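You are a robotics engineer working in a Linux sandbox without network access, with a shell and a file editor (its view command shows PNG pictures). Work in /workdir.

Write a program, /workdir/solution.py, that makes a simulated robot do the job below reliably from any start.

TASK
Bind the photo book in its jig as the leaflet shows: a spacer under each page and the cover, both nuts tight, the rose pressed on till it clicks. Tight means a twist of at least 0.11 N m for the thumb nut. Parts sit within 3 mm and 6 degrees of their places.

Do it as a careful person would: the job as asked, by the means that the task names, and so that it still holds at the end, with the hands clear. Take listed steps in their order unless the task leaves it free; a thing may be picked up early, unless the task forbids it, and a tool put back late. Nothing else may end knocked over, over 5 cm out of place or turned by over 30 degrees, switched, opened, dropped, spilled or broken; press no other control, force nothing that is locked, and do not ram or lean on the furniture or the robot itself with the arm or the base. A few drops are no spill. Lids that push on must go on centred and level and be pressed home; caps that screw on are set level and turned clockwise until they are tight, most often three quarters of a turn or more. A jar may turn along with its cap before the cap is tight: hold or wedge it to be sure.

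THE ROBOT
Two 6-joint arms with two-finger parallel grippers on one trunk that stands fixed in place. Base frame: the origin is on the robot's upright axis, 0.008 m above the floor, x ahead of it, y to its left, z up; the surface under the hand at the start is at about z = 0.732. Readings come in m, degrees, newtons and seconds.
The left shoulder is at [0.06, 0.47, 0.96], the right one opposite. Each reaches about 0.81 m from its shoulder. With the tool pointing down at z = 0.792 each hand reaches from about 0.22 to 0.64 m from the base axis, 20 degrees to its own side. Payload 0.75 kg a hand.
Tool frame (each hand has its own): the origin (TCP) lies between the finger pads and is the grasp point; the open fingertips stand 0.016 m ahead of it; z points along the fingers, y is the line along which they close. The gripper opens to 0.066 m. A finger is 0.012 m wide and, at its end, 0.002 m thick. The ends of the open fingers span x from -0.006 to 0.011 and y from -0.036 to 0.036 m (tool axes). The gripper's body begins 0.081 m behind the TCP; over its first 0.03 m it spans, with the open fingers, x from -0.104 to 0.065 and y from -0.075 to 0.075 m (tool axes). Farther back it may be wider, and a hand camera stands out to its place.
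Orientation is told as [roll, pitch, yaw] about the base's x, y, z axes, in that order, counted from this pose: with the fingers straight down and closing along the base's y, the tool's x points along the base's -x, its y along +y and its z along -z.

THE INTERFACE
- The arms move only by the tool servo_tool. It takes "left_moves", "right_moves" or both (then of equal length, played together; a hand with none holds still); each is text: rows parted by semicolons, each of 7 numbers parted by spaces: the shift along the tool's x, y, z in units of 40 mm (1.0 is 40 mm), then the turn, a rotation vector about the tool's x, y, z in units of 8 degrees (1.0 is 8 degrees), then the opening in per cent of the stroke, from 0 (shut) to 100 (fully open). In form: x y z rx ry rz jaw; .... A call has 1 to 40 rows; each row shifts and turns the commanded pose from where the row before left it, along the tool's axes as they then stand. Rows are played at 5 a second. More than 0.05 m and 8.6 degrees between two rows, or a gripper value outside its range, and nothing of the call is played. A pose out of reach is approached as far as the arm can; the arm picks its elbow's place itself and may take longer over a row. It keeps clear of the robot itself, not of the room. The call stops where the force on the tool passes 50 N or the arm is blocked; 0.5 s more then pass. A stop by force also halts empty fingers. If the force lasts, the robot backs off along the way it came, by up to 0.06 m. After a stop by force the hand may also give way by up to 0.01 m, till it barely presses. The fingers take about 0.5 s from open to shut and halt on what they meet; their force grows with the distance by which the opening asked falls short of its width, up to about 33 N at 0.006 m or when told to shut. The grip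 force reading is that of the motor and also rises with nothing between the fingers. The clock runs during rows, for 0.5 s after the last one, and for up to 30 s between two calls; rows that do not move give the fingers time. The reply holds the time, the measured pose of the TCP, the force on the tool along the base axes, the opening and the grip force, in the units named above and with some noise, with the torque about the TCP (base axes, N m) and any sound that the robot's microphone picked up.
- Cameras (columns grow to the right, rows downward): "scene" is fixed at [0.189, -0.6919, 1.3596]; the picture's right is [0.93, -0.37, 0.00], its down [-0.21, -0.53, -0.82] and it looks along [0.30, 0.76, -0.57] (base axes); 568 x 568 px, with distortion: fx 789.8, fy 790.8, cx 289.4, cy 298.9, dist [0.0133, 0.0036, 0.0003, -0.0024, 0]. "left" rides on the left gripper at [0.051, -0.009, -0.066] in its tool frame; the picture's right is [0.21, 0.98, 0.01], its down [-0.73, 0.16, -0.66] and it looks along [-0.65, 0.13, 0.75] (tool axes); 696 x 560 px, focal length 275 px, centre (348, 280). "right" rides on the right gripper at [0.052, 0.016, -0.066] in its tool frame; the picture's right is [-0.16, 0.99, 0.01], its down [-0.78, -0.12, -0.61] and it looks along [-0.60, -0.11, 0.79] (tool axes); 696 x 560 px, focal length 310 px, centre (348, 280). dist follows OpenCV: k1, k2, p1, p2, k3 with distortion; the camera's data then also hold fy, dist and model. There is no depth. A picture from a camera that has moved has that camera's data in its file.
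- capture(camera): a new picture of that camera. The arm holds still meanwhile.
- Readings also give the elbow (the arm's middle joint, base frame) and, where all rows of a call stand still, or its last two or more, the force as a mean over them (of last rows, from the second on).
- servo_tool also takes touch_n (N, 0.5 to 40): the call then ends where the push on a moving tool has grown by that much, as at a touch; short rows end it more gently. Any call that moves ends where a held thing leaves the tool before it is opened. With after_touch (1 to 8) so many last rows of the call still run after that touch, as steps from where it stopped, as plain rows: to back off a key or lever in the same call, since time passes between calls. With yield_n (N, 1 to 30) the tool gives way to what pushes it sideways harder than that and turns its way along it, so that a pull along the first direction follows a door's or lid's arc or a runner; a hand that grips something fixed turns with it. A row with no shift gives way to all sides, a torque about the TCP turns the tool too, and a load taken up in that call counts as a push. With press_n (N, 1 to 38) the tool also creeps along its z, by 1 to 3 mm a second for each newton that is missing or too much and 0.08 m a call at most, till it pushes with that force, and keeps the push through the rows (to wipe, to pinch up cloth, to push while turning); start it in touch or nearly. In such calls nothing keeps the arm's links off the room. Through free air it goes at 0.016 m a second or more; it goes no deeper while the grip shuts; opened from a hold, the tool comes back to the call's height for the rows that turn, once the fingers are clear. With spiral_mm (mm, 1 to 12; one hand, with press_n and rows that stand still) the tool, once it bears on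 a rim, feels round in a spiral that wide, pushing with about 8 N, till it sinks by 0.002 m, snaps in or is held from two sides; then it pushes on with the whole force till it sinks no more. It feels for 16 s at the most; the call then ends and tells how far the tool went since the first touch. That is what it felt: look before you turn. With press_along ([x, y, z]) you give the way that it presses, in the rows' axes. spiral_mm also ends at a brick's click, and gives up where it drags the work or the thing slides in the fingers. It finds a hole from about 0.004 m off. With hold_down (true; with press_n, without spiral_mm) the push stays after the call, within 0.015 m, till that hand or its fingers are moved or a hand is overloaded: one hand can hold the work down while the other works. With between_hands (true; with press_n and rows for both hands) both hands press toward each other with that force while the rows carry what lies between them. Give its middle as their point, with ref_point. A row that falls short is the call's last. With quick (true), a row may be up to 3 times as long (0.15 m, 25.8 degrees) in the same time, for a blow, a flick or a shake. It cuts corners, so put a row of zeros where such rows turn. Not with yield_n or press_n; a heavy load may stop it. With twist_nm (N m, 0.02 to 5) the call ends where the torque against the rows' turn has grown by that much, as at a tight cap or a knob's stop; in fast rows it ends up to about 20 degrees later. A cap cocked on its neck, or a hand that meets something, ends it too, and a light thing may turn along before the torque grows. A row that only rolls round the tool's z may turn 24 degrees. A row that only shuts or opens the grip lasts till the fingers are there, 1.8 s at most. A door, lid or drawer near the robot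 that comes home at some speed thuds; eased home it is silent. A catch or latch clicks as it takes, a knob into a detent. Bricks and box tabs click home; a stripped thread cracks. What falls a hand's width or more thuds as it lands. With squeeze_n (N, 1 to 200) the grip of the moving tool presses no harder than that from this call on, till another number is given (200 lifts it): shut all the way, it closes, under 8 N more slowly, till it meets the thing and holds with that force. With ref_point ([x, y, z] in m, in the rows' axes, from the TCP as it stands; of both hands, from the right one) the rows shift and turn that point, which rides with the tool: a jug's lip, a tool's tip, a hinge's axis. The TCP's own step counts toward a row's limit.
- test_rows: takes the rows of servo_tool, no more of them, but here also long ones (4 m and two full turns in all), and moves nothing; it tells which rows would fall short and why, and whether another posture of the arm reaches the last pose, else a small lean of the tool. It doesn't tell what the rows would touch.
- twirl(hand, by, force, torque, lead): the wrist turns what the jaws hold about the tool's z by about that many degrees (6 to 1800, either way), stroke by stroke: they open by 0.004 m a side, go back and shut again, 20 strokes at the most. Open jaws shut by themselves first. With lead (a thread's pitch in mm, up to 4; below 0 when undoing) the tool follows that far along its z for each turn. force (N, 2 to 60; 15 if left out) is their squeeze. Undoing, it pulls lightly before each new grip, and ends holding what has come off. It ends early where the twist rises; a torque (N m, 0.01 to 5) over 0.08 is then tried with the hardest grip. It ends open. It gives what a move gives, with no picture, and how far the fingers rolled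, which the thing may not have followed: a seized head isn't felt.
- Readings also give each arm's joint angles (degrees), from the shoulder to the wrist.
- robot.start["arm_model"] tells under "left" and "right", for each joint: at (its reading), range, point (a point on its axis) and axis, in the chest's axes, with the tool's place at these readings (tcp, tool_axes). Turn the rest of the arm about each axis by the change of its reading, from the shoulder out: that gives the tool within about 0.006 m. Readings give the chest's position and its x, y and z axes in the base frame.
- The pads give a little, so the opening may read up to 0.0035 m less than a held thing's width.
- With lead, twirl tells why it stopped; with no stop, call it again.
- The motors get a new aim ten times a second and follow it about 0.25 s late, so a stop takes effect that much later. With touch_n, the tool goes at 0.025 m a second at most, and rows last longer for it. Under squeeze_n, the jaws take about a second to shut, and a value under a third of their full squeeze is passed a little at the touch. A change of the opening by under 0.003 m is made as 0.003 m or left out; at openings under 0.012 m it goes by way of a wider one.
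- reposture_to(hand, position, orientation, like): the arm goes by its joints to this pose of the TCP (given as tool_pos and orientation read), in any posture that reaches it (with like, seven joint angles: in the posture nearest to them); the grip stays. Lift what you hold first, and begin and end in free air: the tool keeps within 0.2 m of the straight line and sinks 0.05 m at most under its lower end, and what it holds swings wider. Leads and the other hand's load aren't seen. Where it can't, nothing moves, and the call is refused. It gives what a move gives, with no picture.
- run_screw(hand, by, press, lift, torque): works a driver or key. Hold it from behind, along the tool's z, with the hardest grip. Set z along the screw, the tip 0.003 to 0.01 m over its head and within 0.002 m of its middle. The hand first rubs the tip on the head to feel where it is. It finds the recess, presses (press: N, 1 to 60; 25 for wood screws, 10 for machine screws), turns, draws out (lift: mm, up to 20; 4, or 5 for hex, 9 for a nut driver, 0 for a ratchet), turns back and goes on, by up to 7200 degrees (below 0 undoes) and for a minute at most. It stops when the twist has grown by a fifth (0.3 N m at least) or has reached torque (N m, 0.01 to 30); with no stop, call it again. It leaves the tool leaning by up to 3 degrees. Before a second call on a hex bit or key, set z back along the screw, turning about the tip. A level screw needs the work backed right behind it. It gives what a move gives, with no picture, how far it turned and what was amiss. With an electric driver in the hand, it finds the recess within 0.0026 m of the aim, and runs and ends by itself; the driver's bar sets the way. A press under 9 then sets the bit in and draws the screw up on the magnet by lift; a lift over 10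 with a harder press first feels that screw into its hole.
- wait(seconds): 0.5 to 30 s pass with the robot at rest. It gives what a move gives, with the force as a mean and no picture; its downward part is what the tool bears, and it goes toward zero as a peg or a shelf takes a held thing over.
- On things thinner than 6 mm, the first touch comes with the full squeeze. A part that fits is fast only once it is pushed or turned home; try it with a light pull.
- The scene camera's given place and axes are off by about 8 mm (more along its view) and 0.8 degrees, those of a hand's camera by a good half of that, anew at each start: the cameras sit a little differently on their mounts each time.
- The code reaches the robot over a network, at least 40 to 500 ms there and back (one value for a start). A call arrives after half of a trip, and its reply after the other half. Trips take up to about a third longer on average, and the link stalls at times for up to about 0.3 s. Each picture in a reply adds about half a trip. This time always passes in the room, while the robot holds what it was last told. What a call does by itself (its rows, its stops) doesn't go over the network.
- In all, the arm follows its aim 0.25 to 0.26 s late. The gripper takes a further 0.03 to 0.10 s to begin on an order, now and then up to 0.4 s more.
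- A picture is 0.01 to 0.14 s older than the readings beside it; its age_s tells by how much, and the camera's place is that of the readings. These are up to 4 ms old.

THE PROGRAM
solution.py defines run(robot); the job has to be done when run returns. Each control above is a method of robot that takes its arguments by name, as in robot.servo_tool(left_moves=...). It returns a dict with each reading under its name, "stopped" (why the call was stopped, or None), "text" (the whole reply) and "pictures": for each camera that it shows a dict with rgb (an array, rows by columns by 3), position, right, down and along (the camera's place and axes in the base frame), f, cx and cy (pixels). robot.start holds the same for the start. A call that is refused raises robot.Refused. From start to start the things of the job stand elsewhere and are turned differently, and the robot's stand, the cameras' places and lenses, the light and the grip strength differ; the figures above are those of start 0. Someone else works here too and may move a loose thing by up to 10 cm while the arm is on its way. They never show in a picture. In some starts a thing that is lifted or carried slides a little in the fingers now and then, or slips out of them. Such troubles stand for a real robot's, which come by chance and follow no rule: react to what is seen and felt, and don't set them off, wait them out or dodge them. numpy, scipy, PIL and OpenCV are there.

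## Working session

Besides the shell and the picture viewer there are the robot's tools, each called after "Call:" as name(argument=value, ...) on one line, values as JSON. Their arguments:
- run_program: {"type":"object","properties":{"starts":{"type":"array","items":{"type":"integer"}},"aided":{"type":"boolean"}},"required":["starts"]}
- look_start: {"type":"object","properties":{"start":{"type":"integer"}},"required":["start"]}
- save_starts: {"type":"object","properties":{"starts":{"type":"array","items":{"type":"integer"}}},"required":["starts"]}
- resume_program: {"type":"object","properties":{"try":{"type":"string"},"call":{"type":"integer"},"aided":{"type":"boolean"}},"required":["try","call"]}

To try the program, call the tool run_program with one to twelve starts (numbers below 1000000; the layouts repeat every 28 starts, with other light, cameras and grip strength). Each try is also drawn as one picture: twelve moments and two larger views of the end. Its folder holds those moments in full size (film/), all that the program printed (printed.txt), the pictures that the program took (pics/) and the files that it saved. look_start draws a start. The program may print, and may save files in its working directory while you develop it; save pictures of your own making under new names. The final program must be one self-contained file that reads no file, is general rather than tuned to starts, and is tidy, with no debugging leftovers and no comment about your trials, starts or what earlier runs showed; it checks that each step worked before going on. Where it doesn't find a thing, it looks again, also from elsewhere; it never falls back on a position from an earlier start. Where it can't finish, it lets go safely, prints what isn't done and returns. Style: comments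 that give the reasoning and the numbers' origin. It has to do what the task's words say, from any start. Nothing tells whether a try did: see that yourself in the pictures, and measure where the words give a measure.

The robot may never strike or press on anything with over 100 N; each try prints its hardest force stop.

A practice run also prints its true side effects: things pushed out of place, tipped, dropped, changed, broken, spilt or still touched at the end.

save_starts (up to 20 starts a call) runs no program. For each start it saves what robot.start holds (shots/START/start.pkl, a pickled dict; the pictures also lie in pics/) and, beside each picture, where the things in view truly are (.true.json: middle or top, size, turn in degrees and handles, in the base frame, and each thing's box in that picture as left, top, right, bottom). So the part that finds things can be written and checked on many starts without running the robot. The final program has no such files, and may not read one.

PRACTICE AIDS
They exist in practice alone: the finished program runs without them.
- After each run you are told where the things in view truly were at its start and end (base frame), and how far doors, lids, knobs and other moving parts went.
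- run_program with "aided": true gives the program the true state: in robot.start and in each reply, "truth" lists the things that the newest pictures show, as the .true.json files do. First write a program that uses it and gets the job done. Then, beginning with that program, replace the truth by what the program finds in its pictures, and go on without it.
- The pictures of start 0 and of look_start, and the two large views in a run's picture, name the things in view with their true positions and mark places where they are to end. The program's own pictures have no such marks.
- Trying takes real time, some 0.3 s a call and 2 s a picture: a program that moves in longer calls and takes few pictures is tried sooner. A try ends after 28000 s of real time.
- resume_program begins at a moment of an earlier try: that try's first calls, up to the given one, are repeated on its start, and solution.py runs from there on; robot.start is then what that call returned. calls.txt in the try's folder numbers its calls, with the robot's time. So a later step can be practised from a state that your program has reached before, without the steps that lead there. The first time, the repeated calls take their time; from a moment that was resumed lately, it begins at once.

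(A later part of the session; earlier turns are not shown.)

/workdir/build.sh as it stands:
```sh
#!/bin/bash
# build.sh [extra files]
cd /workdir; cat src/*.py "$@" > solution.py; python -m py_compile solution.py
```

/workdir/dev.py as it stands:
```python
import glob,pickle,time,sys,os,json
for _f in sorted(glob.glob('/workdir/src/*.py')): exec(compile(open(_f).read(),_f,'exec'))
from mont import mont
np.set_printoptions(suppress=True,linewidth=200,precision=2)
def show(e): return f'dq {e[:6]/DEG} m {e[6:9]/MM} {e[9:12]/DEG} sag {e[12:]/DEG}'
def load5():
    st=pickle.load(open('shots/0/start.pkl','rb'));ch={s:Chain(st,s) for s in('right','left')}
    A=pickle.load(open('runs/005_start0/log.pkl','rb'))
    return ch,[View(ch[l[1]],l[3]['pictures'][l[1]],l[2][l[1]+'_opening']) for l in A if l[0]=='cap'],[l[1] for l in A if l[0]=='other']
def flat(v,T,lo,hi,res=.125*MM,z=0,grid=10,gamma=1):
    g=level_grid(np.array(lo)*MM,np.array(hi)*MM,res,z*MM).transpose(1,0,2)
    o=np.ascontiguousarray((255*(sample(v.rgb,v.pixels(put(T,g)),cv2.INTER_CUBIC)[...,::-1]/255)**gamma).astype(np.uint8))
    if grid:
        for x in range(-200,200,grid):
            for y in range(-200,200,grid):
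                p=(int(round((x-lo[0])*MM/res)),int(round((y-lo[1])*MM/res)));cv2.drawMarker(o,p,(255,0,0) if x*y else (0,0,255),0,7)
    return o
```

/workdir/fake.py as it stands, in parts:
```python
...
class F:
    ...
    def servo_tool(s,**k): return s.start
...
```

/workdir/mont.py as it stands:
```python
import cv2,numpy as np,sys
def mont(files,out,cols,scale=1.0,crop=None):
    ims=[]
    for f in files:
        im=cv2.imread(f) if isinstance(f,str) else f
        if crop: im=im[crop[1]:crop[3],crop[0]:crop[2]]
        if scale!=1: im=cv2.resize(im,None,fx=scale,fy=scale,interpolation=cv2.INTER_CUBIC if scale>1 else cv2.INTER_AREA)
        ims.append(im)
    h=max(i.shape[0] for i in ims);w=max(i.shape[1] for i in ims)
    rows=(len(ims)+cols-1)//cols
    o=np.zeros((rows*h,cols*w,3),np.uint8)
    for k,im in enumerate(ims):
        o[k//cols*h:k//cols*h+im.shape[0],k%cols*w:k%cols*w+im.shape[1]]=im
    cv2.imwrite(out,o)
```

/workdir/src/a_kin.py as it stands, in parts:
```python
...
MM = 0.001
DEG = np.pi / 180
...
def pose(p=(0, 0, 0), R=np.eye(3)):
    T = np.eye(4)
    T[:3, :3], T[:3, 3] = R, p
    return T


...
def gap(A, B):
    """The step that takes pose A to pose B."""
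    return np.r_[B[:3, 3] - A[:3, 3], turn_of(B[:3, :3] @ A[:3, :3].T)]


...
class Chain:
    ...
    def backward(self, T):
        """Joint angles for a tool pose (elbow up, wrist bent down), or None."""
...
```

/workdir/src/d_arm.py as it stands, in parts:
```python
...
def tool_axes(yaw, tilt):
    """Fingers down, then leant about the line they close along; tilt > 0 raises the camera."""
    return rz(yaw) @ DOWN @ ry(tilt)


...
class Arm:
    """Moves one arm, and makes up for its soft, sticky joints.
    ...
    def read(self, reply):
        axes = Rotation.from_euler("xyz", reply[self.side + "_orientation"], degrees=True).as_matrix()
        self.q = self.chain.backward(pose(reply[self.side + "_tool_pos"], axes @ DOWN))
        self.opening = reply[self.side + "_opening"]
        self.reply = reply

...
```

```bash
cd /workdir; cat $(ls -d runs/* | tail -1)/printed.txt | grep . | tr -s ' '
```

```text
at [-1.9 0.3 2.6] [0.1 0.09 0.35] q [ 0.07 -0.38 0.22 0.15 0.3 -0.23] 5.1
B [-0.2 -9.5 5.9] [-0.33 0.94 -0.05] q [-0.9 -1.23 1.04 0.09 1.44 -0.24] 6.2
A [-1.7 -1. 2.3] [0.09 0.18 0.2 ] q [-0.05 -0.48 0.49 0.24 0.22 -0.29] 7.3
B [-1.3 -9.4 5.2] [-0.33 0.95 -0.15] q [-0.81 -1.36 1.43 0.16 1.13 -0.22] 8.4
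A [-2. -2.2 2.6] [-0.01 0.26 0.15] q [-0.12 -0.66 0.73 0.18 0.28 -0.25] 9.6
B [-0.5 -8.7 4.5] [-0.33 0.94 -0.05] q [-0.81 -1.06 0.99 0.13 1.29 -0.23] 10.7
A [-1. -1.1 1.2] [-0.01 0.17 0.2 ] q [-0.08 -0.26 0.26 0.12 0.28 -0.23] 11.8
B [-0.3 -9.6 5.3] [-0.33 0.95 -0.15] q [-0.89 -1.24 1.17 0.12 1.28 -0.21] 13.0
A [-1.4 -1.3 2.8] [0.09 0.18 0.2 ] q [-0.1 -0.52 0.45 0.22 0.3 -0.28] 14.2
B [ 0.5 -10.1 4.5] [-0.33 0.95 -0.15] q [-0.99 -1.1 1.07 0.16 1.29 -0.34] 15.3
A [-1.4 -1.7 2.2] [-0.01 0.17 0.2 ] q [-0.11 -0.49 0.49 0.13 0.28 -0.26] 16.4
B10 [-1. -9.6 3.9] [-0.33 0.94 -0.05] q [-0.85 -1.19 1.38 0.24 1.1 -0.44] 19.3
A10 [-0.7 -1.8 2.5] [0.09 0.18 0.1 ] q [-0.18 -0.47 0.43 0.23 0.28 -0.28] 22.3
B10 [-1.3 -8. 5.4] [-0.33 0.94 0.15] q [-0.72 -1.12 0.93 0.1 1.45 -0.26] 25.1
A10 [-0.4 -1.4 2.1] [0.09 0.18 0.1 ] q [-0.16 -0.34 0.25 0.21 0.31 -0.24] 28.1
B10 [-1.1 -8.1 4.2] [-0.33 1.03 -0. ] q [-0.74 -0.99 0.94 0.16 1.35 -0.2 ] 31.1
A10 [-0.6 -0.6 2.6] [0.09 0.18 0.1 ] q [-0.08 -0.32 0.1 0.14 0.38 -0.07] 34.1
B10 [-1. -8.5 5.2] [-0.33 0.94 -0.05] q [-0.76 -1.17 1.07 0.1 1.3 -0.16] 36.9
A10 [-0.1 -2. 2.1] [0.09 0.18 0.1 ] q [-0.23 -0.37 0.31 0.23 0.32 -0.32] 39.9
eps [-0.1 -2. 2.1] [0.09 0.18 0.1 ] q [-0.23 -0.37 0.31 0.23 0.32 -0.32] 42.8
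eps [-0.1 -2. 2.1] [0.09 0.18 0.1 ] q [-0.23 -0.37 0.31 0.23 0.32 -0.32] 45.8
eps [-0.1 -2. 2.1] [0.09 0.18 0.1 ] q [-0.23 -0.37 0.31 0.23 0.32 -0.32] 48.6
eps [-0.1 -2. 2.1] [0.09 0.18 0.1 ] q [-0.23 -0.37 0.31 0.23 0.32 -0.32] 51.5
eps2 [ 0.2 -1.7 1.8] [0.1 0.09 0.05] q [-0.21 -0.31 0.26 0.19 0.2 -0.28] 54.4
eps2 [ 0.2 -1.7 1.8] [0.1 0.09 0.05] q [-0.21 -0.31 0.26 0.19 0.2 -0.28] 57.3
eps2 [ 0.2 -1.7 1.8] [0.1 0.09 0.05] q [-0.21 -0.31 0.26 0.19 0.2 -0.28] 60.2
eps2 [-0.1 -1.3 1.5] [0.09 0.18 0.1 ] q [-0.17 -0.22 0.16 0.22 0.3 -0.26] 63.2
eps3 [-0.1 -1.3 1.5] [0.09 0.18 0.1 ] q [-0.17 -0.22 0.16 0.22 0.3 -0.26] 66.1
eps3 [-0.1 -1.3 1.5] [0.09 0.18 0.1 ] q [-0.17 -0.22 0.16 0.22 0.3 -0.26] 69.0
eps3 [-0.1 -1.3 1.5] [0.09 0.18 0.1 ] q [-0.17 -0.22 0.16 0.22 0.3 -0.26] 71.9
eps3 [-0.1 -1.3 1.5] [0.09 0.18 0.1 ] q [-0.17 -0.22 0.16 0.22 0.3 -0.26] 74.7
jaw [ 0.8 -0.2 2.9] [ 0.1 0.09 -0.05] q [-0.11 -0.16 -0.27 -0.01 0.43 0.17] 76.1
jaw [ 0.9 -0.2 2.9] [ 0.1 0.09 -0.05] q [-0.12 -0.14 -0.3 -0.02 0.44 0.17] 77.3
jaw [ 0.9 -0.3 2.8] [-0. 0.09 -0.15] q [-0.09 -0.15 -0.29 -0.17 0.42 0.38] 78.7
jaw [ 0.9 -0.3 2.8] [-0. 0.09 -0.15] q [-0.09 -0.15 -0.29 -0.17 0.42 0.38] 80.0
jaw [ 0.9 -0.4 2.8] [-0. 0.09 -0.15] q [-0.09 -0.16 -0.27 -0.16 0.42 0.37] 81.2
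jaw [ 0.9 -0.4 2.7] [-0. 0.09 -0.25] q [-0.08 -0.18 -0.21 -0.17 0.33 0.45] 82.5
roll [ 0.9 -0.4 2.7] [-0. 0.09 -0.25] q [-0.08 -0.18 -0.21 -0.17 0.33 0.45] 83.7
roll [0.2 0.3 2.4] [-0. 0.09 -0.15] q [ 0.01 -0.15 -0.21 -0.15 0.31 0.43] 84.8
roll [0.1 0.3 2.4] [-0.01 0.17 -0.1 ] q [-0. -0.11 -0.29 -0.12 0.44 0.41] 85.9
roll [0.1 0.3 2.4] [-0.01 0.17 -0.1 ] q [-0. -0.11 -0.29 -0.12 0.44 0.41] 87.1
roll [0.1 0.3 2.4] [-0.01 0.17 -0.1 ] q [-0. -0.11 -0.29 -0.12 0.44 0.41] 88.2
roll [0.2 0.4 1.9] [-0.11 0.34 -0.4 ] q [ 0.02 -0.01 -0.41 -0.25 0.48 0.87] 89.3
roll [0.2 0.4 1.9] [-0.11 0.34 -0.4 ] q [ 0.02 -0.01 -0.41 -0.25 0.48 0.87] 90.4
roll [0.2 0.4 1.9] [-0.11 0.34 -0.4 ] q [ 0.02 -0.01 -0.41 -0.25 0.48 0.87] 91.5
roll [0.2 0.4 1.9] [-0.11 0.34 -0.4 ] q [ 0.02 -0.01 -0.41 -0.25 0.48 0.87] 92.7
roll [0.2 0.4 1.9] [-0.11 0.34 -0.4 ] q [ 0.02 -0.01 -0.41 -0.25 0.48 0.87] 93.8
roll [0.2 0.4 1.9] [-0.11 0.34 -0.4 ] q [ 0.02 -0.01 -0.41 -0.25 0.48 0.87] 95.0
roll [0.1 0.4 1.5] [-0.12 0.6 -0.65] q [ 0.01 0.06 -0.47 -0.19 0.57 1.16] 96.1
roll [0.1 0.4 1.5] [-0.12 0.6 -0.65] q [ 0.01 0.06 -0.47 -0.19 0.57 1.16] 97.2
roll [0.1 0.6 1.6] [-0.12 0.69 -0.7 ] q [ 0.01 0.11 -0.58 -0.2 0.66 1.27] 98.3
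roll [0.1 0.6 1.6] [-0.12 0.69 -0.7 ] q [ 0.01 0.11 -0.58 -0.2 0.66 1.27] 99.4
roll [0. 0.7 1.6] [-0.02 0.78 -0.85] q [ 0. 0.08 -0.49 -0.05 0.58 1.32] 100.6
roll [0.6 0.9 1.7] [-0.02 0.78 -1.25] q [ 0.02 0.08 -0.51 -0.15 0.4 1.75] 101.7
roll [0.6 0.9 1.7] [-0.02 0.78 -1.25] q [ 0.02 0.08 -0.51 -0.15 0.4 1.75] 102.8
roll [0.5 0.9 1.9] [ 0.08 0.95 -1.45] q [-0.01 0.05 -0.45 0.02 0.4 1.87] 103.9
roll [0.5 0.9 1.9] [ 0.08 0.95 -1.45] q [-0.01 0.05 -0.45 0.02 0.4 1.87] 105.1
roll [0.5 1. 1.9] [ 0.08 0.95 -1.55] q [ 0.01 0.03 -0.42 -0. 0.33 1.98] 106.2
roll [0.5 1. 1.9] [ 0.08 0.95 -1.55] q [ 0.01 0.03 -0.42 -0. 0.33 1.98] 107.3
roll [0.5 1. 1.9] [ 0.08 0.95 -1.55] q [ 0.01 0.03 -0.42 -0. 0.33 1.98] 108.4
roll [0.4 1.1 2. ] [ 0.08 1.13 -1.75] q [ 0.01 0.05 -0.47 0.02 0.4 2.24] 109.5
roll5 [0.2 0.7 1.8] [ 0.03 -0.52 1.3 ] q [-0. 0.07 -0.51 -0.09 0.56 -1.15] 110.6
roll5 [0. 1. 2.] [ 0.23 -2.5 4.85] q [-0.01 0.06 -0.5 0.09 0.57 -5.34] 111.8
roll5 [0.8 1.5 1.3] [ 0.44 -4.84 8.3 ] q [ 0.01 0.12 -0.41 0.2 0.12 -9.62] 112.9
roll5 [0.9 1.1 1.1] [ 0.3 -6.66 11.23] q [ 0.04 0.08 -0.35 -0.08 0.04 -12.86] 114.0
roll5 [0.3 1.5 1.3] [ 0.54 -8.73 15.31] q [ 0.02 0.14 -0.46 0.18 0.3 -17.59] 115.3
roll5 [0.1 1.7 1.4] [ 0.76 -10.68 18.7 ] q [ 0.01 0.12 -0.39 0.39 0.25 -21.67] 116.5
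roll5 [0.8 0.7 1.2] [ 0.46 -12.67 21.76] q [ 0.01 0.05 -0.33 -0.11 0.14 -24.99] 117.6
roll5 [0.6 1.2 1.5] [ 0.79 -14.86 25.55] q [ -0.01 0.03 -0.28 0.23 0.08 -29.62] 118.7
y [0.6 1.2 1.5] [ 0.8 -14.86 25.65] q [ -0.02 0.06 -0.33 0.24 0.16 -29.71] 119.8
y [-0.1 1.1 1.1] [ 0.77 -14.77 25.7 ] q [ 0.01 0.03 -0.21 0.25 0.17 -29.73] 120.9
y [-0.1 1.1 1.1] [ 0.77 -14.77 25.7 ] q [ 0.01 0.03 -0.21 0.25 0.17 -29.73] 122.1
y [-0.1 1.1 1.1] [ 0.77 -14.77 25.7 ] q [ 0.01 0.03 -0.21 0.25 0.17 -29.73] 123.2
y [0.6 1.4 2. ] [ 0.81 -14.86 25.75] q [ -0.01 0.07 -0.45 0.22 0.3 -29.73] 124.3
y [0.6 1.4 2. ] [ 0.81 -14.86 25.75] q [ -0.01 0.07 -0.45 0.22 0.3 -29.73] 125.4
y [0.6 1.4 2. ] [ 0.81 -14.86 25.75] q [ -0.01 0.07 -0.45 0.22 0.3 -29.73] 126.6
y [0.6 1.5 2. ] [ 0.81 -14.86 25.75] q [ -0. 0.08 -0.48 0.21 0.31 -29.72] 127.7
y [1. 2.2 2.7] [ 0.91 -14.82 25.74] q [ -0. 0.18 -0.78 0.24 0.5 -29.63] 128.8
y [1. 2.2 2.7] [ 0.91 -14.82 25.74] q [ -0. 0.18 -0.78 0.24 0.5 -29.63] 130.0
y [1.5 2.7 2.4] [ 0.91 -14.82 25.74] q [ 0. 0.35 -1.05 0.2 0.58 -29.55] 131.1
y [1.5 2.7 2.4] [ 0.91 -14.82 25.74] q [ 0. 0.35 -1.05 0.2 0.58 -29.55] 132.2
y [1.5 2.7 2.4] [ 0.91 -14.82 25.74] q [ 0. 0.35 -1.05 0.2 0.58 -29.55] 133.3
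y [2.2 3.3 3.4] [ 0.91 -14.82 25.74] q [ 0.01 0.45 -1.45 0.08 0.84 -29.35] 134.4
y [3.3 4. 3.5] [ 0.92 -14.82 25.84] q [ -0.02 0.74 -2.04 -0.01 1.15 -29.28] 135.5
y [3.4 4.1 3.6] [ 0.95 -14.9 25.79] q [ -0.01 0.7 -1.96 0.02 1.01 -29.31] 136.7
y [3.4 4. 3.5] [ 0.92 -14.82 25.84] q [ -0.02 0.76 -2.07 -0.02 1.16 -29.28] 137.8
y [3.4 4. 3.5] [ 0.92 -14.82 25.84] q [ -0.02 0.76 -2.07 -0.02 1.16 -29.28] 138.9
y [3.4 4. 3.5] [ 0.92 -14.82 25.84] q [ -0.02 0.76 -2.07 -0.02 1.16 -29.28] 140.1
y [3.4 4. 3.5] [ 0.92 -14.82 25.84] q [ -0.02 0.76 -2.07 -0.02 1.16 -29.28] 141.3
y [3.4 4. 3.5] [ 0.92 -14.82 25.84] q [ -0.02 0.76 -2.07 -0.02 1.16 -29.28] 142.4
y [3.4 4. 3.5] [ 0.92 -14.82 25.84] q [ -0.02 0.76 -2.07 -0.02 1.16 -29.28] 143.5
y [4.3 4.9 3.6] [ 0.92 -14.82 25.84] q [ -0.01 1.02 -2.59 -0.13 1.38 -29.09] 144.6
y [4.3 4.9 3.6] [ 0.92 -14.82 25.84] q [ -0.01 1.02 -2.59 -0.13 1.38 -29.09] 145.7
ytouch [5.4 5.7 4.7] [ 0.92 -14.82 25.84] q [ -0.02 1.21 -3.18 -0.29 1.73 -28.84] 146.8
ytouch [5.4 5.7 4.7] [ 0.92 -14.82 25.84] q [ -0.02 1.21 -3.18 -0.29 1.73 -28.84] 147.9
ytouch [5.4 5.7 4.7] [ 0.92 -14.82 25.84] q [ -0.02 1.21 -3.18 -0.29 1.73 -28.84] 149.1
ytouch [5.8 6.1 4.6] [ 0.92 -14.82 25.84] q [ -0.01 1.33 -3.41 -0.33 1.81 -28.77] 150.2
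ytouch [6.1 6.4 5.5] [ 0.92 -14.82 25.84] q [ -0. 1.35 -3.62 -0.4 1.98 -28.64] 151.3
ytouch [6.1 6.4 5.5] [ 0.92 -14.82 25.84] q [ -0. 1.35 -3.62 -0.4 1.98 -28.64] 152.4
ytouch [6.1 6.4 5.5] [ 0.92 -14.82 25.84] q [ -0. 1.35 -3.62 -0.4 1.98 -28.64] 153.5
ytouch [6.3 6.6 5.2] [ 0.92 -14.82 25.84] q [ -0. 1.43 -3.72 -0.41 1.99 -28.62] 154.7
ytouch [6.3 6.6 5.2] [ 0.92 -14.82 25.84] q [ -0. 1.43 -3.72 -0.41 1.99 -28.62] 155.8
ytouch [6.3 6.6 5.2] [ 0.92 -14.82 25.84] q [ -0. 1.43 -3.72 -0.41 1.99 -28.62] 156.9
ytouch [6.3 6.6 5.2] [ 0.92 -14.82 25.84] q [ -0. 1.43 -3.72 -0.41 1.99 -28.62] 158.1
ytouch [6.7 6.9 4.7] [ 0.92 -14.82 25.84] q [ -0. 1.58 -3.91 -0.43 2.03 -28.6 ] 159.2
yquick [7.6 6.7 4.3] [ 0.89 -14.73 25.89] q [ -0.09 1.81 -4.28 -0.48 2.29 -28.58] 160.3
yquick [7.6 6.7 4.4] [ 0.89 -14.73 25.89] q [ -0.09 1.8 -4.29 -0.49 2.3 -28.57] 161.3
yquick [7.8 7. 5.1] [ 0.89 -14.73 25.89] q [ -0.07 1.81 -4.46 -0.55 2.43 -28.46] 162.5
yquick [8.2 7.1 5.4] [ 0.92 -14.82 25.84] q [ -0.09 1.8 -4.48 -0.54 2.37 -28.46] 163.6
yquick [8.2 7.1 5.4] [ 0.92 -14.82 25.84] q [ -0.09 1.8 -4.48 -0.54 2.37 -28.46] 164.7
yquick [9.2 8. 6.2] [ 0.92 -14.82 25.84] q [ -0.08 2.03 -5.08 -0.68 2.69 -28.21] 165.8
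yquick [9.6 8.4 6.1] [ 0.92 -14.82 25.84] q [ -0.07 2.16 -5.32 -0.72 2.77 -28.14] 166.8
yquick [9.7 8.4 6.1] [ 0.92 -14.82 25.84] q [ -0.08 2.18 -5.35 -0.73 2.79 -28.14] 168.0
yquick [10.2 8.6 5.3] [ 0.92 -14.82 25.84] q [ -0.09 2.36 -5.54 -0.73 2.8 -28.15] 169.1
yquick [10.5 8.4 5.3] [ 0.92 -14.82 25.84] q [ -0.13 2.38 -5.59 -0.73 2.84 -28.17] 170.1
yquick [10.7 8.8 5.6] [ 0.92 -14.82 25.84] q [ -0.11 2.45 -5.77 -0.78 2.94 -28.07] 171.3
yquick [10.7 8.8 5.6] [ 0.92 -14.82 25.84] q [ -0.11 2.45 -5.77 -0.78 2.94 -28.07] 172.4
yyield [10.7 8.8 5.6] [ 0.92 -14.82 25.84] q [ -0.11 2.45 -5.77 -0.78 2.94 -28.07] 173.5
yyield [10.7 8.8 5.6] [ 0.92 -14.82 25.84] q [ -0.11 2.45 -5.77 -0.78 2.94 -28.07] 174.7
yyield [10.7 8.8 5.6] [ 0.92 -14.82 25.84] q [ -0.11 2.45 -5.77 -0.78 2.94 -28.07] 175.8
yyield [11.2 9. 6.6] [ 0.92 -14.82 25.84] q [ -0.13 2.48 -6.03 -0.86 3.15 -27.95] 176.9
yyield [11.5 9.3 6.3] [ 0.92 -14.82 25.84] q [ -0.12 2.6 -6.21 -0.88 3.19 -27.91] 178.0
yyield [11.5 9.3 6.3] [ 0.92 -14.82 25.84] q [ -0.12 2.6 -6.21 -0.88 3.19 -27.91] 179.2
yyield [11.9 9.7 6.3] [ 0.95 -14.9 25.79] q [ -0.11 2.66 -6.3 -0.88 3.11 -27.88] 180.2
yyield [11.9 9.7 6.3] [ 0.95 -14.9 25.79] q [ -0.11 2.66 -6.3 -0.88 3.11 -27.88] 181.4
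yyield [12.7 10. 7.2] [ 0.95 -14.9 25.79] q [ -0.14 2.76 -6.69 -0.97 3.37 -27.73] 182.5
yyield [12.7 10. 7.2] [ 0.95 -14.9 25.79] q [ -0.14 2.76 -6.69 -0.97 3.37 -27.73] 183.6
yyield [13.1 10.4 7. ] [ 0.92 -14.82 25.84] q [ -0.13 2.97 -7.08 -1.05 3.62 -27.62] 184.7
yyield [13.1 10.4 7. ] [ 0.92 -14.82 25.84] q [ -0.13 2.97 -7.08 -1.05 3.62 -27.62] 185.8
repo [ -3.9 -4.5 -23.3] [-1.64 1.7 -0.02] q [-0.04 2.24 -0. -0.32 0.06 0.17] 187.3
repo [ -4.8 -4.8 -23.7] [-1.75 1.79 0.02] q [-0. 2.18 0.17 -0.35 0.08 0.19] 188.5
repo [ -4.8 -4.8 -23.7] [-1.65 1.79 0.02] q [-0.03 2.16 0.24 -0.2 0.01 0.05] 189.6
repo [ -4.8 -4.7 -23.7] [-1.65 1.79 0.02] q [-0.02 2.17 0.22 -0.21 0.02 0.06] 190.8
repo [ -5.3 -4.3 -23.8] [-1.75 1.79 0.02] q [ 0.07 2.17 0.2 -0.36 0.02 0.25] 191.8
repo [ -5.7 -3.4 -23.6] [-1.75 1.79 0.12] q [ 0.17 2.23 0.04 -0.39 0.11 0.3 ] 192.9
repo [ -5.7 -3.4 -23.6] [-1.75 1.79 0.02] q [ 0.18 2.2 0.1 -0.4 0.04 0.39] 194.1
repo [ -6.6 -2.8 -23.9] [-1.75 1.87 0.17] q [ 0.26 2.25 0.07 -0.35 0.12 0.33] 195.2
repo [ -6.6 -2.8 -23.9] [-1.75 1.88 0.07] q [ 0.27 2.23 0.12 -0.35 0.05 0.42] 196.4
repo [ -7.5 -2.2 -24. ] [-1.75 1.87 0.17] q [ 0.37 2.2 0.19 -0.34 0.01 0.39] 197.5
repo [ -8. -1.7 -23.5] [-1.46 1.7 0.68] q [ 0.35 2.13 0.33 0.07 -0.05 -0.44] 198.6
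repo [ -8. -2.1 -23.7] [-1.66 1.78 0.52] q [ 0.37 2.14 0.28 -0.18 0.04 -0.07] 199.7
repo [ -8.8 -1.3 -23.9] [-1.66 1.87 0.47] q [ 0.48 2.16 0.28 -0.16 0.02 0.09] 200.8
repo [ -8.8 -1.3 -23.9] [-1.66 1.87 0.47] q [ 0.48 2.16 0.28 -0.16 0.02 0.09] 202.0
repo [ -9.7 -0.4 -23.7] [-1.66 1.87 0.57] q [ 0.6 2.15 0.27 -0.18 0.03 0.14] 203.1
repo [ -9.8 -0.3 -23.7] [-1.66 1.87 0.57] q [ 0.62 2.14 0.28 -0.18 0.02 0.15] 204.2
t: 204.2
left_tool_pos: [0.4721, 0.3347, 0.9642]
left_orientation: [0.4, 1.1, -0.2]
left_contact_force: [-4.1, 1.7, -1.4]
left_torque: [-0.03, -0.28, 0.01]
left_opening: 0.066
left_grip_force: 0.0
left_joint angles: [18.2, 17.1, 0.0, 85.5, 0.0, 78.6, 18.0]
left_elbow: [0.198, 0.4252, 1.2288]
right_tool_pos: [0.4602, -0.0403, 0.8063]
right_orientation: [-2.2, 28.4, -88.5]
right_contact_force: [8.4, 6.9, -6.4]
right_torque: [0.11, 0.03, -0.04]
right_opening: 0.066
right_grip_force: 0.0
right_joint angles: [39.2, 47.8, 0.0, 69.1, 31.0, 51.0, 109.9]
right_elbow: [0.263, -0.3039, 1.117]
chest position: [0.0001, -0.0, 0.96]
chest axes: [[1.0, 0.0, 0.0], [0.0, 1.0, 0.0], [0.0, 0.0, 1.0]]
```

```bash
cd /workdir; cat > e3.py <<'E'
import pickle
def run(robot):
    np.set_printoptions(suppress=True,linewidth=200,precision=2)
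    a=Arm(robot,'right');c=a.chain;LOG={}
    T=pose([.40,-.2,.92],tool_axes(0,0));q0=c.backward(T)
    d=np.array([1.9,0.3,2.3])/40
    def rows(ws,r=0,j=100): return ';'.join(' '.join('%.6f'%x for x in [*(d*w),0,r*w,r*w,j]) for w in ws)
    for tag,R,k in [('1',rows([1]),{}),('10',rows([.1]*10),{}),('40',rows([.025]*40),{}),('1+0',rows([1,0,0,0]),{}),('1+tiny',rows([.9]+[.01]*10),{}),
                    ('rot1',rows([1],.05),{}),('rot40',rows([.025]*40,.05),{}),('rottiny',rows([.1]*10,.001),{}),('touch',rows([.1]*10),dict(touch_n=40)),('yield',rows([.1]*10),dict(yield_n=30)),('small40',rows([.005]*40),{}),('small1',rows([.2]),{})]:
        a.read(robot.reposture_to(hand='right',position=[.40,-.2,.95],orientation=[0,0,0]))
        robot.servo_tool(right_moves=rows([2]*5))
        L=[]
        for i in range(16):
            a.read(robot.servo_tool(right_moves=R,**k));L.append(np.r_[gap(T,a.T)/([MM]*3+[DEG]*3),a.q/DEG,np.array(a.reply['right_joint angles'])[[0,1,3,4,5,6]]])
        L=np.array(L)[1:];t=np.arange(len(L));V=np.vander(t,3);p=np.linalg.lstsq(V,L,rcond=None)[0];r=L-V@p
        print(tag,'sd',r.std(0)*1.12,'\n  step',(L[-1]-L[0])[:12]/14);LOG[tag]=L
    pickle.dump(LOG,open('log.pkl','wb'))
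    print('.\n'*1500)
E
./build.sh e3.py
```

```text
(no output)
```

Call:
run_program(starts=[0], aided=true)

```text
start 0: the program ran to its end; ended at 786 s after 216 calls; force stops 0; side effects: none; picture: runs/008_start0/film.png
truly, at the start (base frame, m): spacer strip middle [0.301, 0.062, 0.733], turned 2.0 degrees; book page middle [0.51, -0.247, 0.745], turned 68.0 degrees; spacer strip middle [0.308, -0.004, 0.744], turned -2.0 degrees; book page middle [0.31, 0.158, 0.744], turned 93.0 degrees; spacer strip middle [0.306, -0.039, 0.744], turned 10.0 degrees; book page middle [0.402, 0.159, 0.744], turned -105.0 degrees; spacer strip middle [0.303, -0.063, 0.744], turned 1.0 degrees; book page middle [0.44, -0.195, 0.745], turned 86.0 degrees; spacer strip middle [0.316, -0.11, 0.744], turned 16.0 degrees; book cover middle [0.508, 0.168, 0.742], turned -8.0 degrees; thumb nut middle [0.596, -0.052, 0.737], turned -133.0 degrees; thumb nut middle [0.621, -0.22, 0.737], turned -175.0 degrees; rose button middle [0.574, -0.007, 0.739], turned -81.0 degrees; rose pot middle [0.457, 0.376, 0.746], turned -96.0 degrees; rose pot middle [0.398, 0.32, 0.746], turned -50.0 degrees; chimney middle [0.419, 0.402, 0.748], turned -111.0 degrees
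truly, at the end (base frame, m): spacer strip middle [0.301, 0.062, 0.733], turned 2.0 degrees; book page middle [0.51, -0.247, 0.745], turned 68.0 degrees; spacer strip middle [0.308, -0.004, 0.744], turned -2.0 degrees; book page middle [0.31, 0.158, 0.744], turned 93.0 degrees; spacer strip middle [0.306, -0.039, 0.744], turned 10.0 degrees; book page middle [0.402, 0.159, 0.744], turned -105.0 degrees; spacer strip middle [0.303, -0.063, 0.744], turned 1.0 degrees; book page middle [0.44, -0.195, 0.745], turned 86.0 degrees; spacer strip middle [0.316, -0.11, 0.744], turned 16.0 degrees; book cover middle [0.508, 0.168, 0.742], turned -8.0 degrees; thumb nut middle [0.596, -0.052, 0.737], turned -133.0 degrees; thumb nut middle [0.621, -0.22, 0.737], turned -175.0 degrees; rose button middle [0.574, -0.007, 0.739], turned -81.0 degrees; board rest middle [0.473, -0.224, 0.737], turned -126.0 degrees; pink mailer left inner wall middle [0.386, -0.33, 0.733], turned to -0.0 degrees (shut 90.0, open 0.0); rose pot middle [0.457, 0.376, 0.746], turned -96.0 degrees
truly, parts that move: pink mailer left inner wall turns from 90 (shut) to 0 (open) degrees: -0 at the start, -0 to -0 on the way, -0 at the end

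.
.
.
.
.
.
.
.
.
.
.
.
.
.
.
.
.
.
.
.
.
.
.
.
.
.
.
.
.
.
.
.
.
.
.
.
.
.
.
.
.
.
.
.
.
.
.
.
.
.
.
.
.
.
.
.
.
.
.
.
.
.
.
.
.
.
.
.
.
.
.
.
.
.
.
.
.
.
.
.
.
.
.
.
.
.
.
.
.
.
.
.
.
.
.
.
.
.
.
.
.
.
.
.
.
.
.
.
.
.
.
.
.
.
.
.
.
.
.
.
.
.
.
.
.
.
.
.
.
.
.
.
.
.
.
.
.
.
.
.
.
.
.
.
.
.
.
.
.
.
.
.
.
.
.
.
.
.
.
.
.
.
.
.
.
.
.
.
.
.
.
.
.
.
.
.
.
.
.
.
.
.
.
.
.
.
.
.
.
.
.
.
.
.
.
.
.
.
.
.
.
.
.
.
.
.
.
.
.
.
.
.
.
.
.
.
.
.
.
.
.
.
.
.
.
.
.
.
.
.
.
.
.
.
.
.
.
.
.
.
.
.
.
.
.
.
.
.
.
.
.
.
.
.
.
.
.
.
.
.
.
.
.
.
.
.
.
.
.
.
.
.
.
.
.
.
.
.
.
.
.
.
.
.
.
.
.
.
.
.
.
.
.
.
.
.
.
.
.
.
.
.
.
.
.
.
.
.
.
.
.
.
.
.
.
.
.
.
.
.
.
.
.
.
.
.
.
.
.
.
.
.
.
.
.
.
.
.
.
.
.
.
.
.
.
.
.
.
.
.
.
.
.
.
.
.
.
.
.
.
.
.
.
.
.
.
.
.
.
.
.
.
.
.
.
.
.
.
.
.
.
.
.
.
.
.
.
.
.
.
.
.
.
.
.
.
.
.
.
.
.
.
.
.
.
.
.
.
.
.
.
.
.
.
.
.
.
.
.
.
.
.
.
.
.
.
.
.
.
.
.
.
.
.
.
.
.
.
.
.
.
.
.
.
.
.
.
.
.
.
.
.
.
.
.
.
.
.
.
.
.
.
.
.
.
.
.
.
.
.
.
.
.
.
.
.
.
.
.
.
.
.
.
.
.
.
.
.
.
.
.
.
.
.
.
.
.
.
.
.
.
.
.
.
.
.
.
.
.
.
.
.
.
.
.
.
.
.
.
.
.
.
.
.
.
.
.
.
.
.
.
.
.
.
.
.
.
.
.
.
.
.
.
.
.
.
.
.
.
.
.
.
.
.
.
.
.
.
.
.
.
.
.
.
.
.
.
.
.
.
.
.
.
.
.
.
.
.
.
.
.
.
.
.
.
.
.
.
.
.
.
.
.
.
.
.
.
.
.
.
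.
.
.
.
.
.
.
.
.
.
.
.
.
.
.
.
.
.
.
.
.
.
.
.
.
.
.
.
.
.
.
.
.
.
.
.
.
.
.
.
.
.
.
.
.
.
.
.
.
.
.
.
.
.
.
.
.
.
.
.
.
.
.
.
.
.
.
.
.
.
.
.
.
.
.
.
.
.
.
.
.
.
.
.
.
.
.
.
.
.
.
.
.
.
.
.
.
.
.
.
.
.
.
.
.
.
.
.
.
.
.
.
.
.
.
.
.
.
.
.
.
.
.
.
.
.
.
.
.
.
.
.
.
.
.
.
.
.
.
.
.
.
.
.
.
.
.
.
.
.
.
.
.
.
.
.
.
.
.
.
.
.
.
.
.
.
.
.
.
.
.
.
.
.
.
.
.
.
.
.
.
.
.
.
.
.
.
.
.
.
.
.
.
.
.
.
.
.
.
.
.
.
.
.
.
.
.
.
.
.
.
.
.
.
.
.
.
.
.
.
.
.
.
.
.
.
.
.
.
.
.
.
.
.
.
.
.
.
.
.
.
.
.
.
.
.
.
.
.
.
.
.
.
.
.
.
.
.
.
.
.
.
.
.
.
.
.
.
.
.
.
.
.
.
.
.
.
.
.
.
.
.
.
.
.
.
.
.
.
.
.
.
.
.
.
.
.
.
.
.
.
.
.
.
.
.
.
.
.
.
.
.
.
.
.
.
.
.
.
.
.
.
.
.
.
.
.
.
.
.
.
.
.
.
.
.
.
.
.
.
.
.
.
.
.
.
.
.
.
.
.
.
.
.
.
.
.
.
.
.
.
.
.
.
.
.
.
.
.
.
.
.
.
.
.
.
.
.
.
.
.
.
.
.
.
.
.
.
.
.
.
.
.
.
.
.
.
.
.
.
.
.
.
.
.
.
.
.
.
.
.
.
.
.
.
.
.
.
.
.
.
.
.
.
.
.
.
.
.
.
.
.
.
.
.
.
.
.
.
.
.
.
.
.
.
.
.
.
.
.
.
.
.
.
.
.
.
.
.
.
.
.
.
.
.
.
.
.
.
.
.
.
.
.
.
.
.
.
.
.
.
.
.
.
.
.
.
.
.
.
.
.
.
.
.
.
.
.
.
.
.
.
.
.
.
.
.
.
.
.
.
.
.
.
.
.
.
.
.
.
.
.
.
.
.
.
.
.
.
.
.
.
.
.
.
.
.
.
.
.
.
.
.
.
.
.
.
.
.
.
.
.
.
.
.
.
.
.
.
.
.
.
.
.
.
.
.
.
.
.
.
.
.
.
.
.
.
.
.
.
.
.
.
.
.
.
.
.
.
.
.
.
.
.
.
.
.
.
.
.
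.
.
.
.
.
.
.
.
.
.
.
.
.
.
.
.
.
.
.
.
.
.
.
.
.
.
.
.
.
.
.
.
.
.
.
.
.
.
.
.
.
.
.
.
.
.
.
.
.
```

```bash
cd /workdir; cat $(ls -d runs/* | tail -1)/printed.txt | grep .. | tr -s ' '
```

```text
1 sd [0.4 0.28 0.39 0.05 0.04 0.04 0.05 0.04 0.07 0.03 0.05 0.07 0.05 0.06 0.07 0. 0.04 0.07] 
 step [-1.96 0.24 -2.34 -0.01 -0. 0. 0.21 -0.02 0.52 -0. -0.5 0.21]
10 sd [0.33 0.34 0.43 0.03 0.06 0.05 0.04 0.06 0.11 0.03 0.09 0.05 0.05 0.06 0.09 0. 0.07 0.05] 
 step [-2.06 -0.06 -1.99 -0.01 -0.01 0.01 0.19 -0.1 0.57 -0. -0.48 0.19]
40 sd [0.23 0.22 0.82 0.06 0.08 0. 0.02 0.12 0.08 0.03 0.08 0.04 0. 0.11 0.07 0. 0.09 0. ] 
 step [ 0.01 0.01 -3.72 0.02 -0.03 -0. 0. 0.3 0.33 -0. -0.66 0. ]
1+0 sd [0.33 0.42 0.32 0. 0.04 0.05 0.06 0.04 0.1 0.03 0.08 0.06 0.07 0.04 0.08 0. 0.08 0.06] 
 step [-1.99 0.21 -2.26 -0. -0.01 0.01 0.21 -0.04 0.54 0. -0.51 0.2 ]
1+tiny sd [0.28 0.5 0.45 0.05 0.08 0.05 0.05 0.03 0.1 0.04 0.07 0.06 0.06 0.02 0.11 0. 0.05 0.04] 
 step [-1.78 0.21 -2.21 -0.01 0.01 0.01 0.19 -0.01 0.48 -0. -0.46 0.18]
rot1 sd [0.59 0.32 0.56 0.13 0.14 0.11 0.05 0.07 0.16 0.18 0.12 0.15 0.07 0.07 0.14 0.19 0.11 0.16] 
 step [-2.01 0.51 -1.54 0.06 0.37 -0.41 0.09 0.06 0.25 0.34 -0.09 0.36]
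rot40 sd [0.58 0.59 1. 0.15 0.24 0.08 0.05 0.16 0.09 0.1 0.18 0.11 0.07 0.14 0.09 0.11 0.19 0.12] 
 step [-0.25 -0.1 -3.76 0.01 0.37 -0.4 -0.11 0.44 0.12 0.29 -0.28 0.15]
rottiny sd [0.4 0.19 0.25 0. 0.04 0.03 0.03 0.07 0.1 0.03 0.06 0.04 0.04 0.07 0.07 0. 0.05 0.05] 
 step [-1.97 -0.04 -1.87 -0. -0.01 -0. 0.18 -0.1 0.55 -0. -0.46 0.19]
touch sd [0.41 0.29 0.37 0.04 0.04 0.04 0.05 0.05 0.07 0.04 0.05 0.07 0.05 0.05 0.08 0.03 0.06 0.04] 
 step [-2.04 -0.04 -1.94 -0. -0.01 -0. 0.19 -0.1 0.57 0. -0.47 0.19]
yield sd [0.32 0.3 0.38 0.04 0.04 0.04 0.04 0.04 0.08 0.03 0.06 0.06 0.04 0.06 0.08 0.02 0.05 0.05] 
 step [-2.06 -0.04 -1.97 -0.01 0. 0. 0.19 -0.09 0.57 0. -0.47 0.19]
small40 sd [0.03 0.02 0. 0. 0. 0. 0. 0.01 0.01 0. 0. 0. 0. 0. 0. 0.02 0.02 0. ] 
 step [-0.01 -0.01 0. 0. -0. 0. -0. -0. 0. -0. -0. -0. ]
small1 sd [0.47 0.33 0.47 0.05 0.07 0. 0.05 0.02 0.1 0.04 0.06 0.05 0.04 0. 0.1 0. 0.06 0.05] 
 step [-0.34 0.09 -0.51 -0. -0. 0. 0.04 0. 0.1 0. -0.1 0.04]
```

```bash
cd /workdir; python -c "
from dev import *
L=pickle.load(open('runs/008_start0/log.pkl','rb'))
np.set_printoptions(precision=1)
for k,s in [('1',[-1.9,.3,-2.3]),('10',[-2,0,-2]),('touch',[-2,0,-2]),('yield',[-2,0,-2]),('1+0',[-1.9,.3,-2.3]),('40',[0,0,-4]),('small1',[-.4,.1,-.5])]:
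    X=L[k][:,:3]-np.arange(15)[:,None]*s;print(k);print((X-X.mean(0)).T)
print(np.diff(L['small1'][:,:3],axis=0).T)
np.set_printoptions(precision=2)
print(np.diff(L['small1'][:,6:12],axis=0).T)
print(np.diff(L['rot1'][:,3:6],axis=0).T)
"; sed -n 1,12p runs/008_start0/calls.txt | cut -c1-300
```

```text
1
[[ 0.3 -0.2 -0.4  0.7  0.4  0.2  0.1 -0.1 -0.5 -0.1 -0.7  0.2  0.2  0.1 -0.5]
 [ 0.5 -0.2  0.3  0.1 -0.5 -0.1  0.1  0.1 -0.2 -0.1  0.1 -0.5  0.2  0.1 -0.3]
 [ 1.   0.3 -0.1  0.4 -0.5 -0.5 -0.5 -1.  -1.1  0.2  0.   0.2  0.5  0.5  0.4]]
10
[[ 0.1 -0.4  0.6  0.3  0.2 -0.4  0.2 -0.   0.3  0.6 -0.1 -0.  -0.  -0.1 -0.7]
 [ 1.   0.1  0.2  0.   0.1 -0.3  0.2 -0.5 -0.3  0.2  0.3 -0.4 -0.4 -0.5  0.2]
 [ 0.  -1.3 -0.2 -0.3 -0.5 -0.5  0.2 -0.6  0.3  0.5  0.   0.4  0.2  0.9  0.2]]
touch
[[-0.2  0.6  0.6  0.2  0.3  0.5 -0.1 -0.7 -0.4  0.3 -0.4  0.  -0.4  0.2 -0.7]
 [ 0.3 -0.2  0.5 -0.  -0.4 -0.1  0.5  0.2 -0.1  0.4 -0.1 -0.  -0.2 -0.3 -0.2]
 [-0.4 -0.4 -0.  -0.2 -0.3 -0.4 -0.2 -0.6  0.1  0.8  0.8 -0.1  0.8  0.4  0.4]]
yield
[[ 0.6 -0.1  0.3  0.8  0.1  0.   0.  -0.5 -0.7 -0.2 -0.2  0.1 -0.2 -0.4 -0.2]
 [ 0.3  0.4 -0.   0.4 -0.2  0.5 -0.1  0.6 -0.   0.5 -0.2 -0.2 -0.4 -0.6 -0.3]
 [ 0.3 -0.5 -0.4  0.5 -0.9 -0.1 -0.6 -0.1 -0.1  0.3 -0.2  0.3  0.3  0.1  0.7]]
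1+0
[[ 0.9  0.5  1.   0.9 -0.2 -0.2 -0.3 -0.1  0.2 -0.4 -0.5 -0.4 -0.  -0.6 -0.4]
 [ 0.4 -0.1 -0.3  0.1 -0.1  0.5  0.8  0.4  0.1 -0.3 -0.6  0.6 -0.6 -0.7 -0.8]
 [-0.4 -1.  -0.6 -0.5 -0.6  0.4  0.1  0.1  0.6  0.2 -0.1  0.5  0.6  0.1  0.2]]
40
[[ 0.2  0.2 -0.2 -0.2  0.1  0.5 -0.1 -0.2 -0.3 -0.1 -0.2  0.2 -0.2  0.1  0.3]
 [ 0.1 -0.  -0.3 -0.   0.4  0.3 -0.  -0.1 -0.2  0.3 -0.2  0.2 -0.  -0.   0.2]
 [-2.8 -0.9 -0.   0.8  0.3  0.4  0.6 -0.  -0.2  1.1 -0.6 -0.1 -0.   0.7  1.1]]
small1
[[-0.7 -0.3  0.3  0.5  0.6 -0.1 -0.4 -0.4 -0.   0.3  0.4  0.8 -0.6 -0.3  0.1]
 [-0.1 -0.2  0.7  0.4  0.2  0.1 -0.3  0.1  0.   0.4 -0.5 -0.6 -0.3 -0.1 -0.2]
 [-0.1  0.3  0.7  0.8  0.9  0.  -0.4 -0.5  0.   0.2 -0.2  0.3 -1.  -0.8 -0.3]]
[[-0.   0.2 -0.2 -0.3 -1.1 -0.7 -0.4  0.  -0.1 -0.3  0.  -1.8 -0.1  0. ]
 [-0.   1.  -0.2 -0.1 -0.  -0.3  0.5  0.   0.5 -0.8  0.   0.4  0.3  0. ]
 [-0.1 -0.1 -0.4 -0.4 -1.4 -0.9 -0.6  0.  -0.3 -0.9  0.  -1.8 -0.3  0. ]]
[[ 0.    0.11 -0.03  0.02  0.1   0.03  0.09  0.    0.06 -0.02  0.    0.21  0.    0.  ]
 [ 0.01  0.01  0.03 -0.02  0.04 -0.06  0.05  0.   -0.02 -0.02  0.    0.03  0.    0.  ]
 [ 0.01 -0.    0.04  0.12  0.23  0.28  0.05  0.    0.09  0.22  0.    0.33  0.06  0.  ]
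 [ 0.   -0.06  0.07  0.   -0.01  0.    0.    0.    0.01 -0.08  0.   -0.01  0.08  0.  ]
 [-0.02 -0.23  0.01 -0.09 -0.13 -0.22 -0.1   0.   -0.21 -0.13  0.   -0.22 -0.13  0.  ]
 [-0.    0.13 -0.06  0.02  0.1   0.03  0.09  0.    0.05  0.01  0.    0.21 -0.03  0.  ]]
[[ 0.11  0.21  0.02  0.31  0.02 -0.08  0.01  0.33 -0.27  0.23 -0.27  0.25 -0.26  0.27]
 [ 0.4   0.3   0.5   0.2   0.1   0.3   0.2   0.59  0.21  0.59  0.21  0.69  0.22  0.59]
 [-0.4  -0.4  -0.5  -0.41 -0.5  -0.4  -0.2  -0.31 -0.59 -0.2  -0.49 -0.3  -0.48 -0.61]]
1 1.3 s reposture_to
2 3.2 s servo_tool
3 4.3 s servo_tool
4 5.5 s servo_tool
5 6.6 s servo_tool
6 7.7 s servo_tool
7 8.8 s servo_tool
8 9.9 s servo_tool
9 10.9 s servo_tool
10 12.1 s servo_tool
11 13.2 s servo_tool
12 14.2 s servo_tool
```

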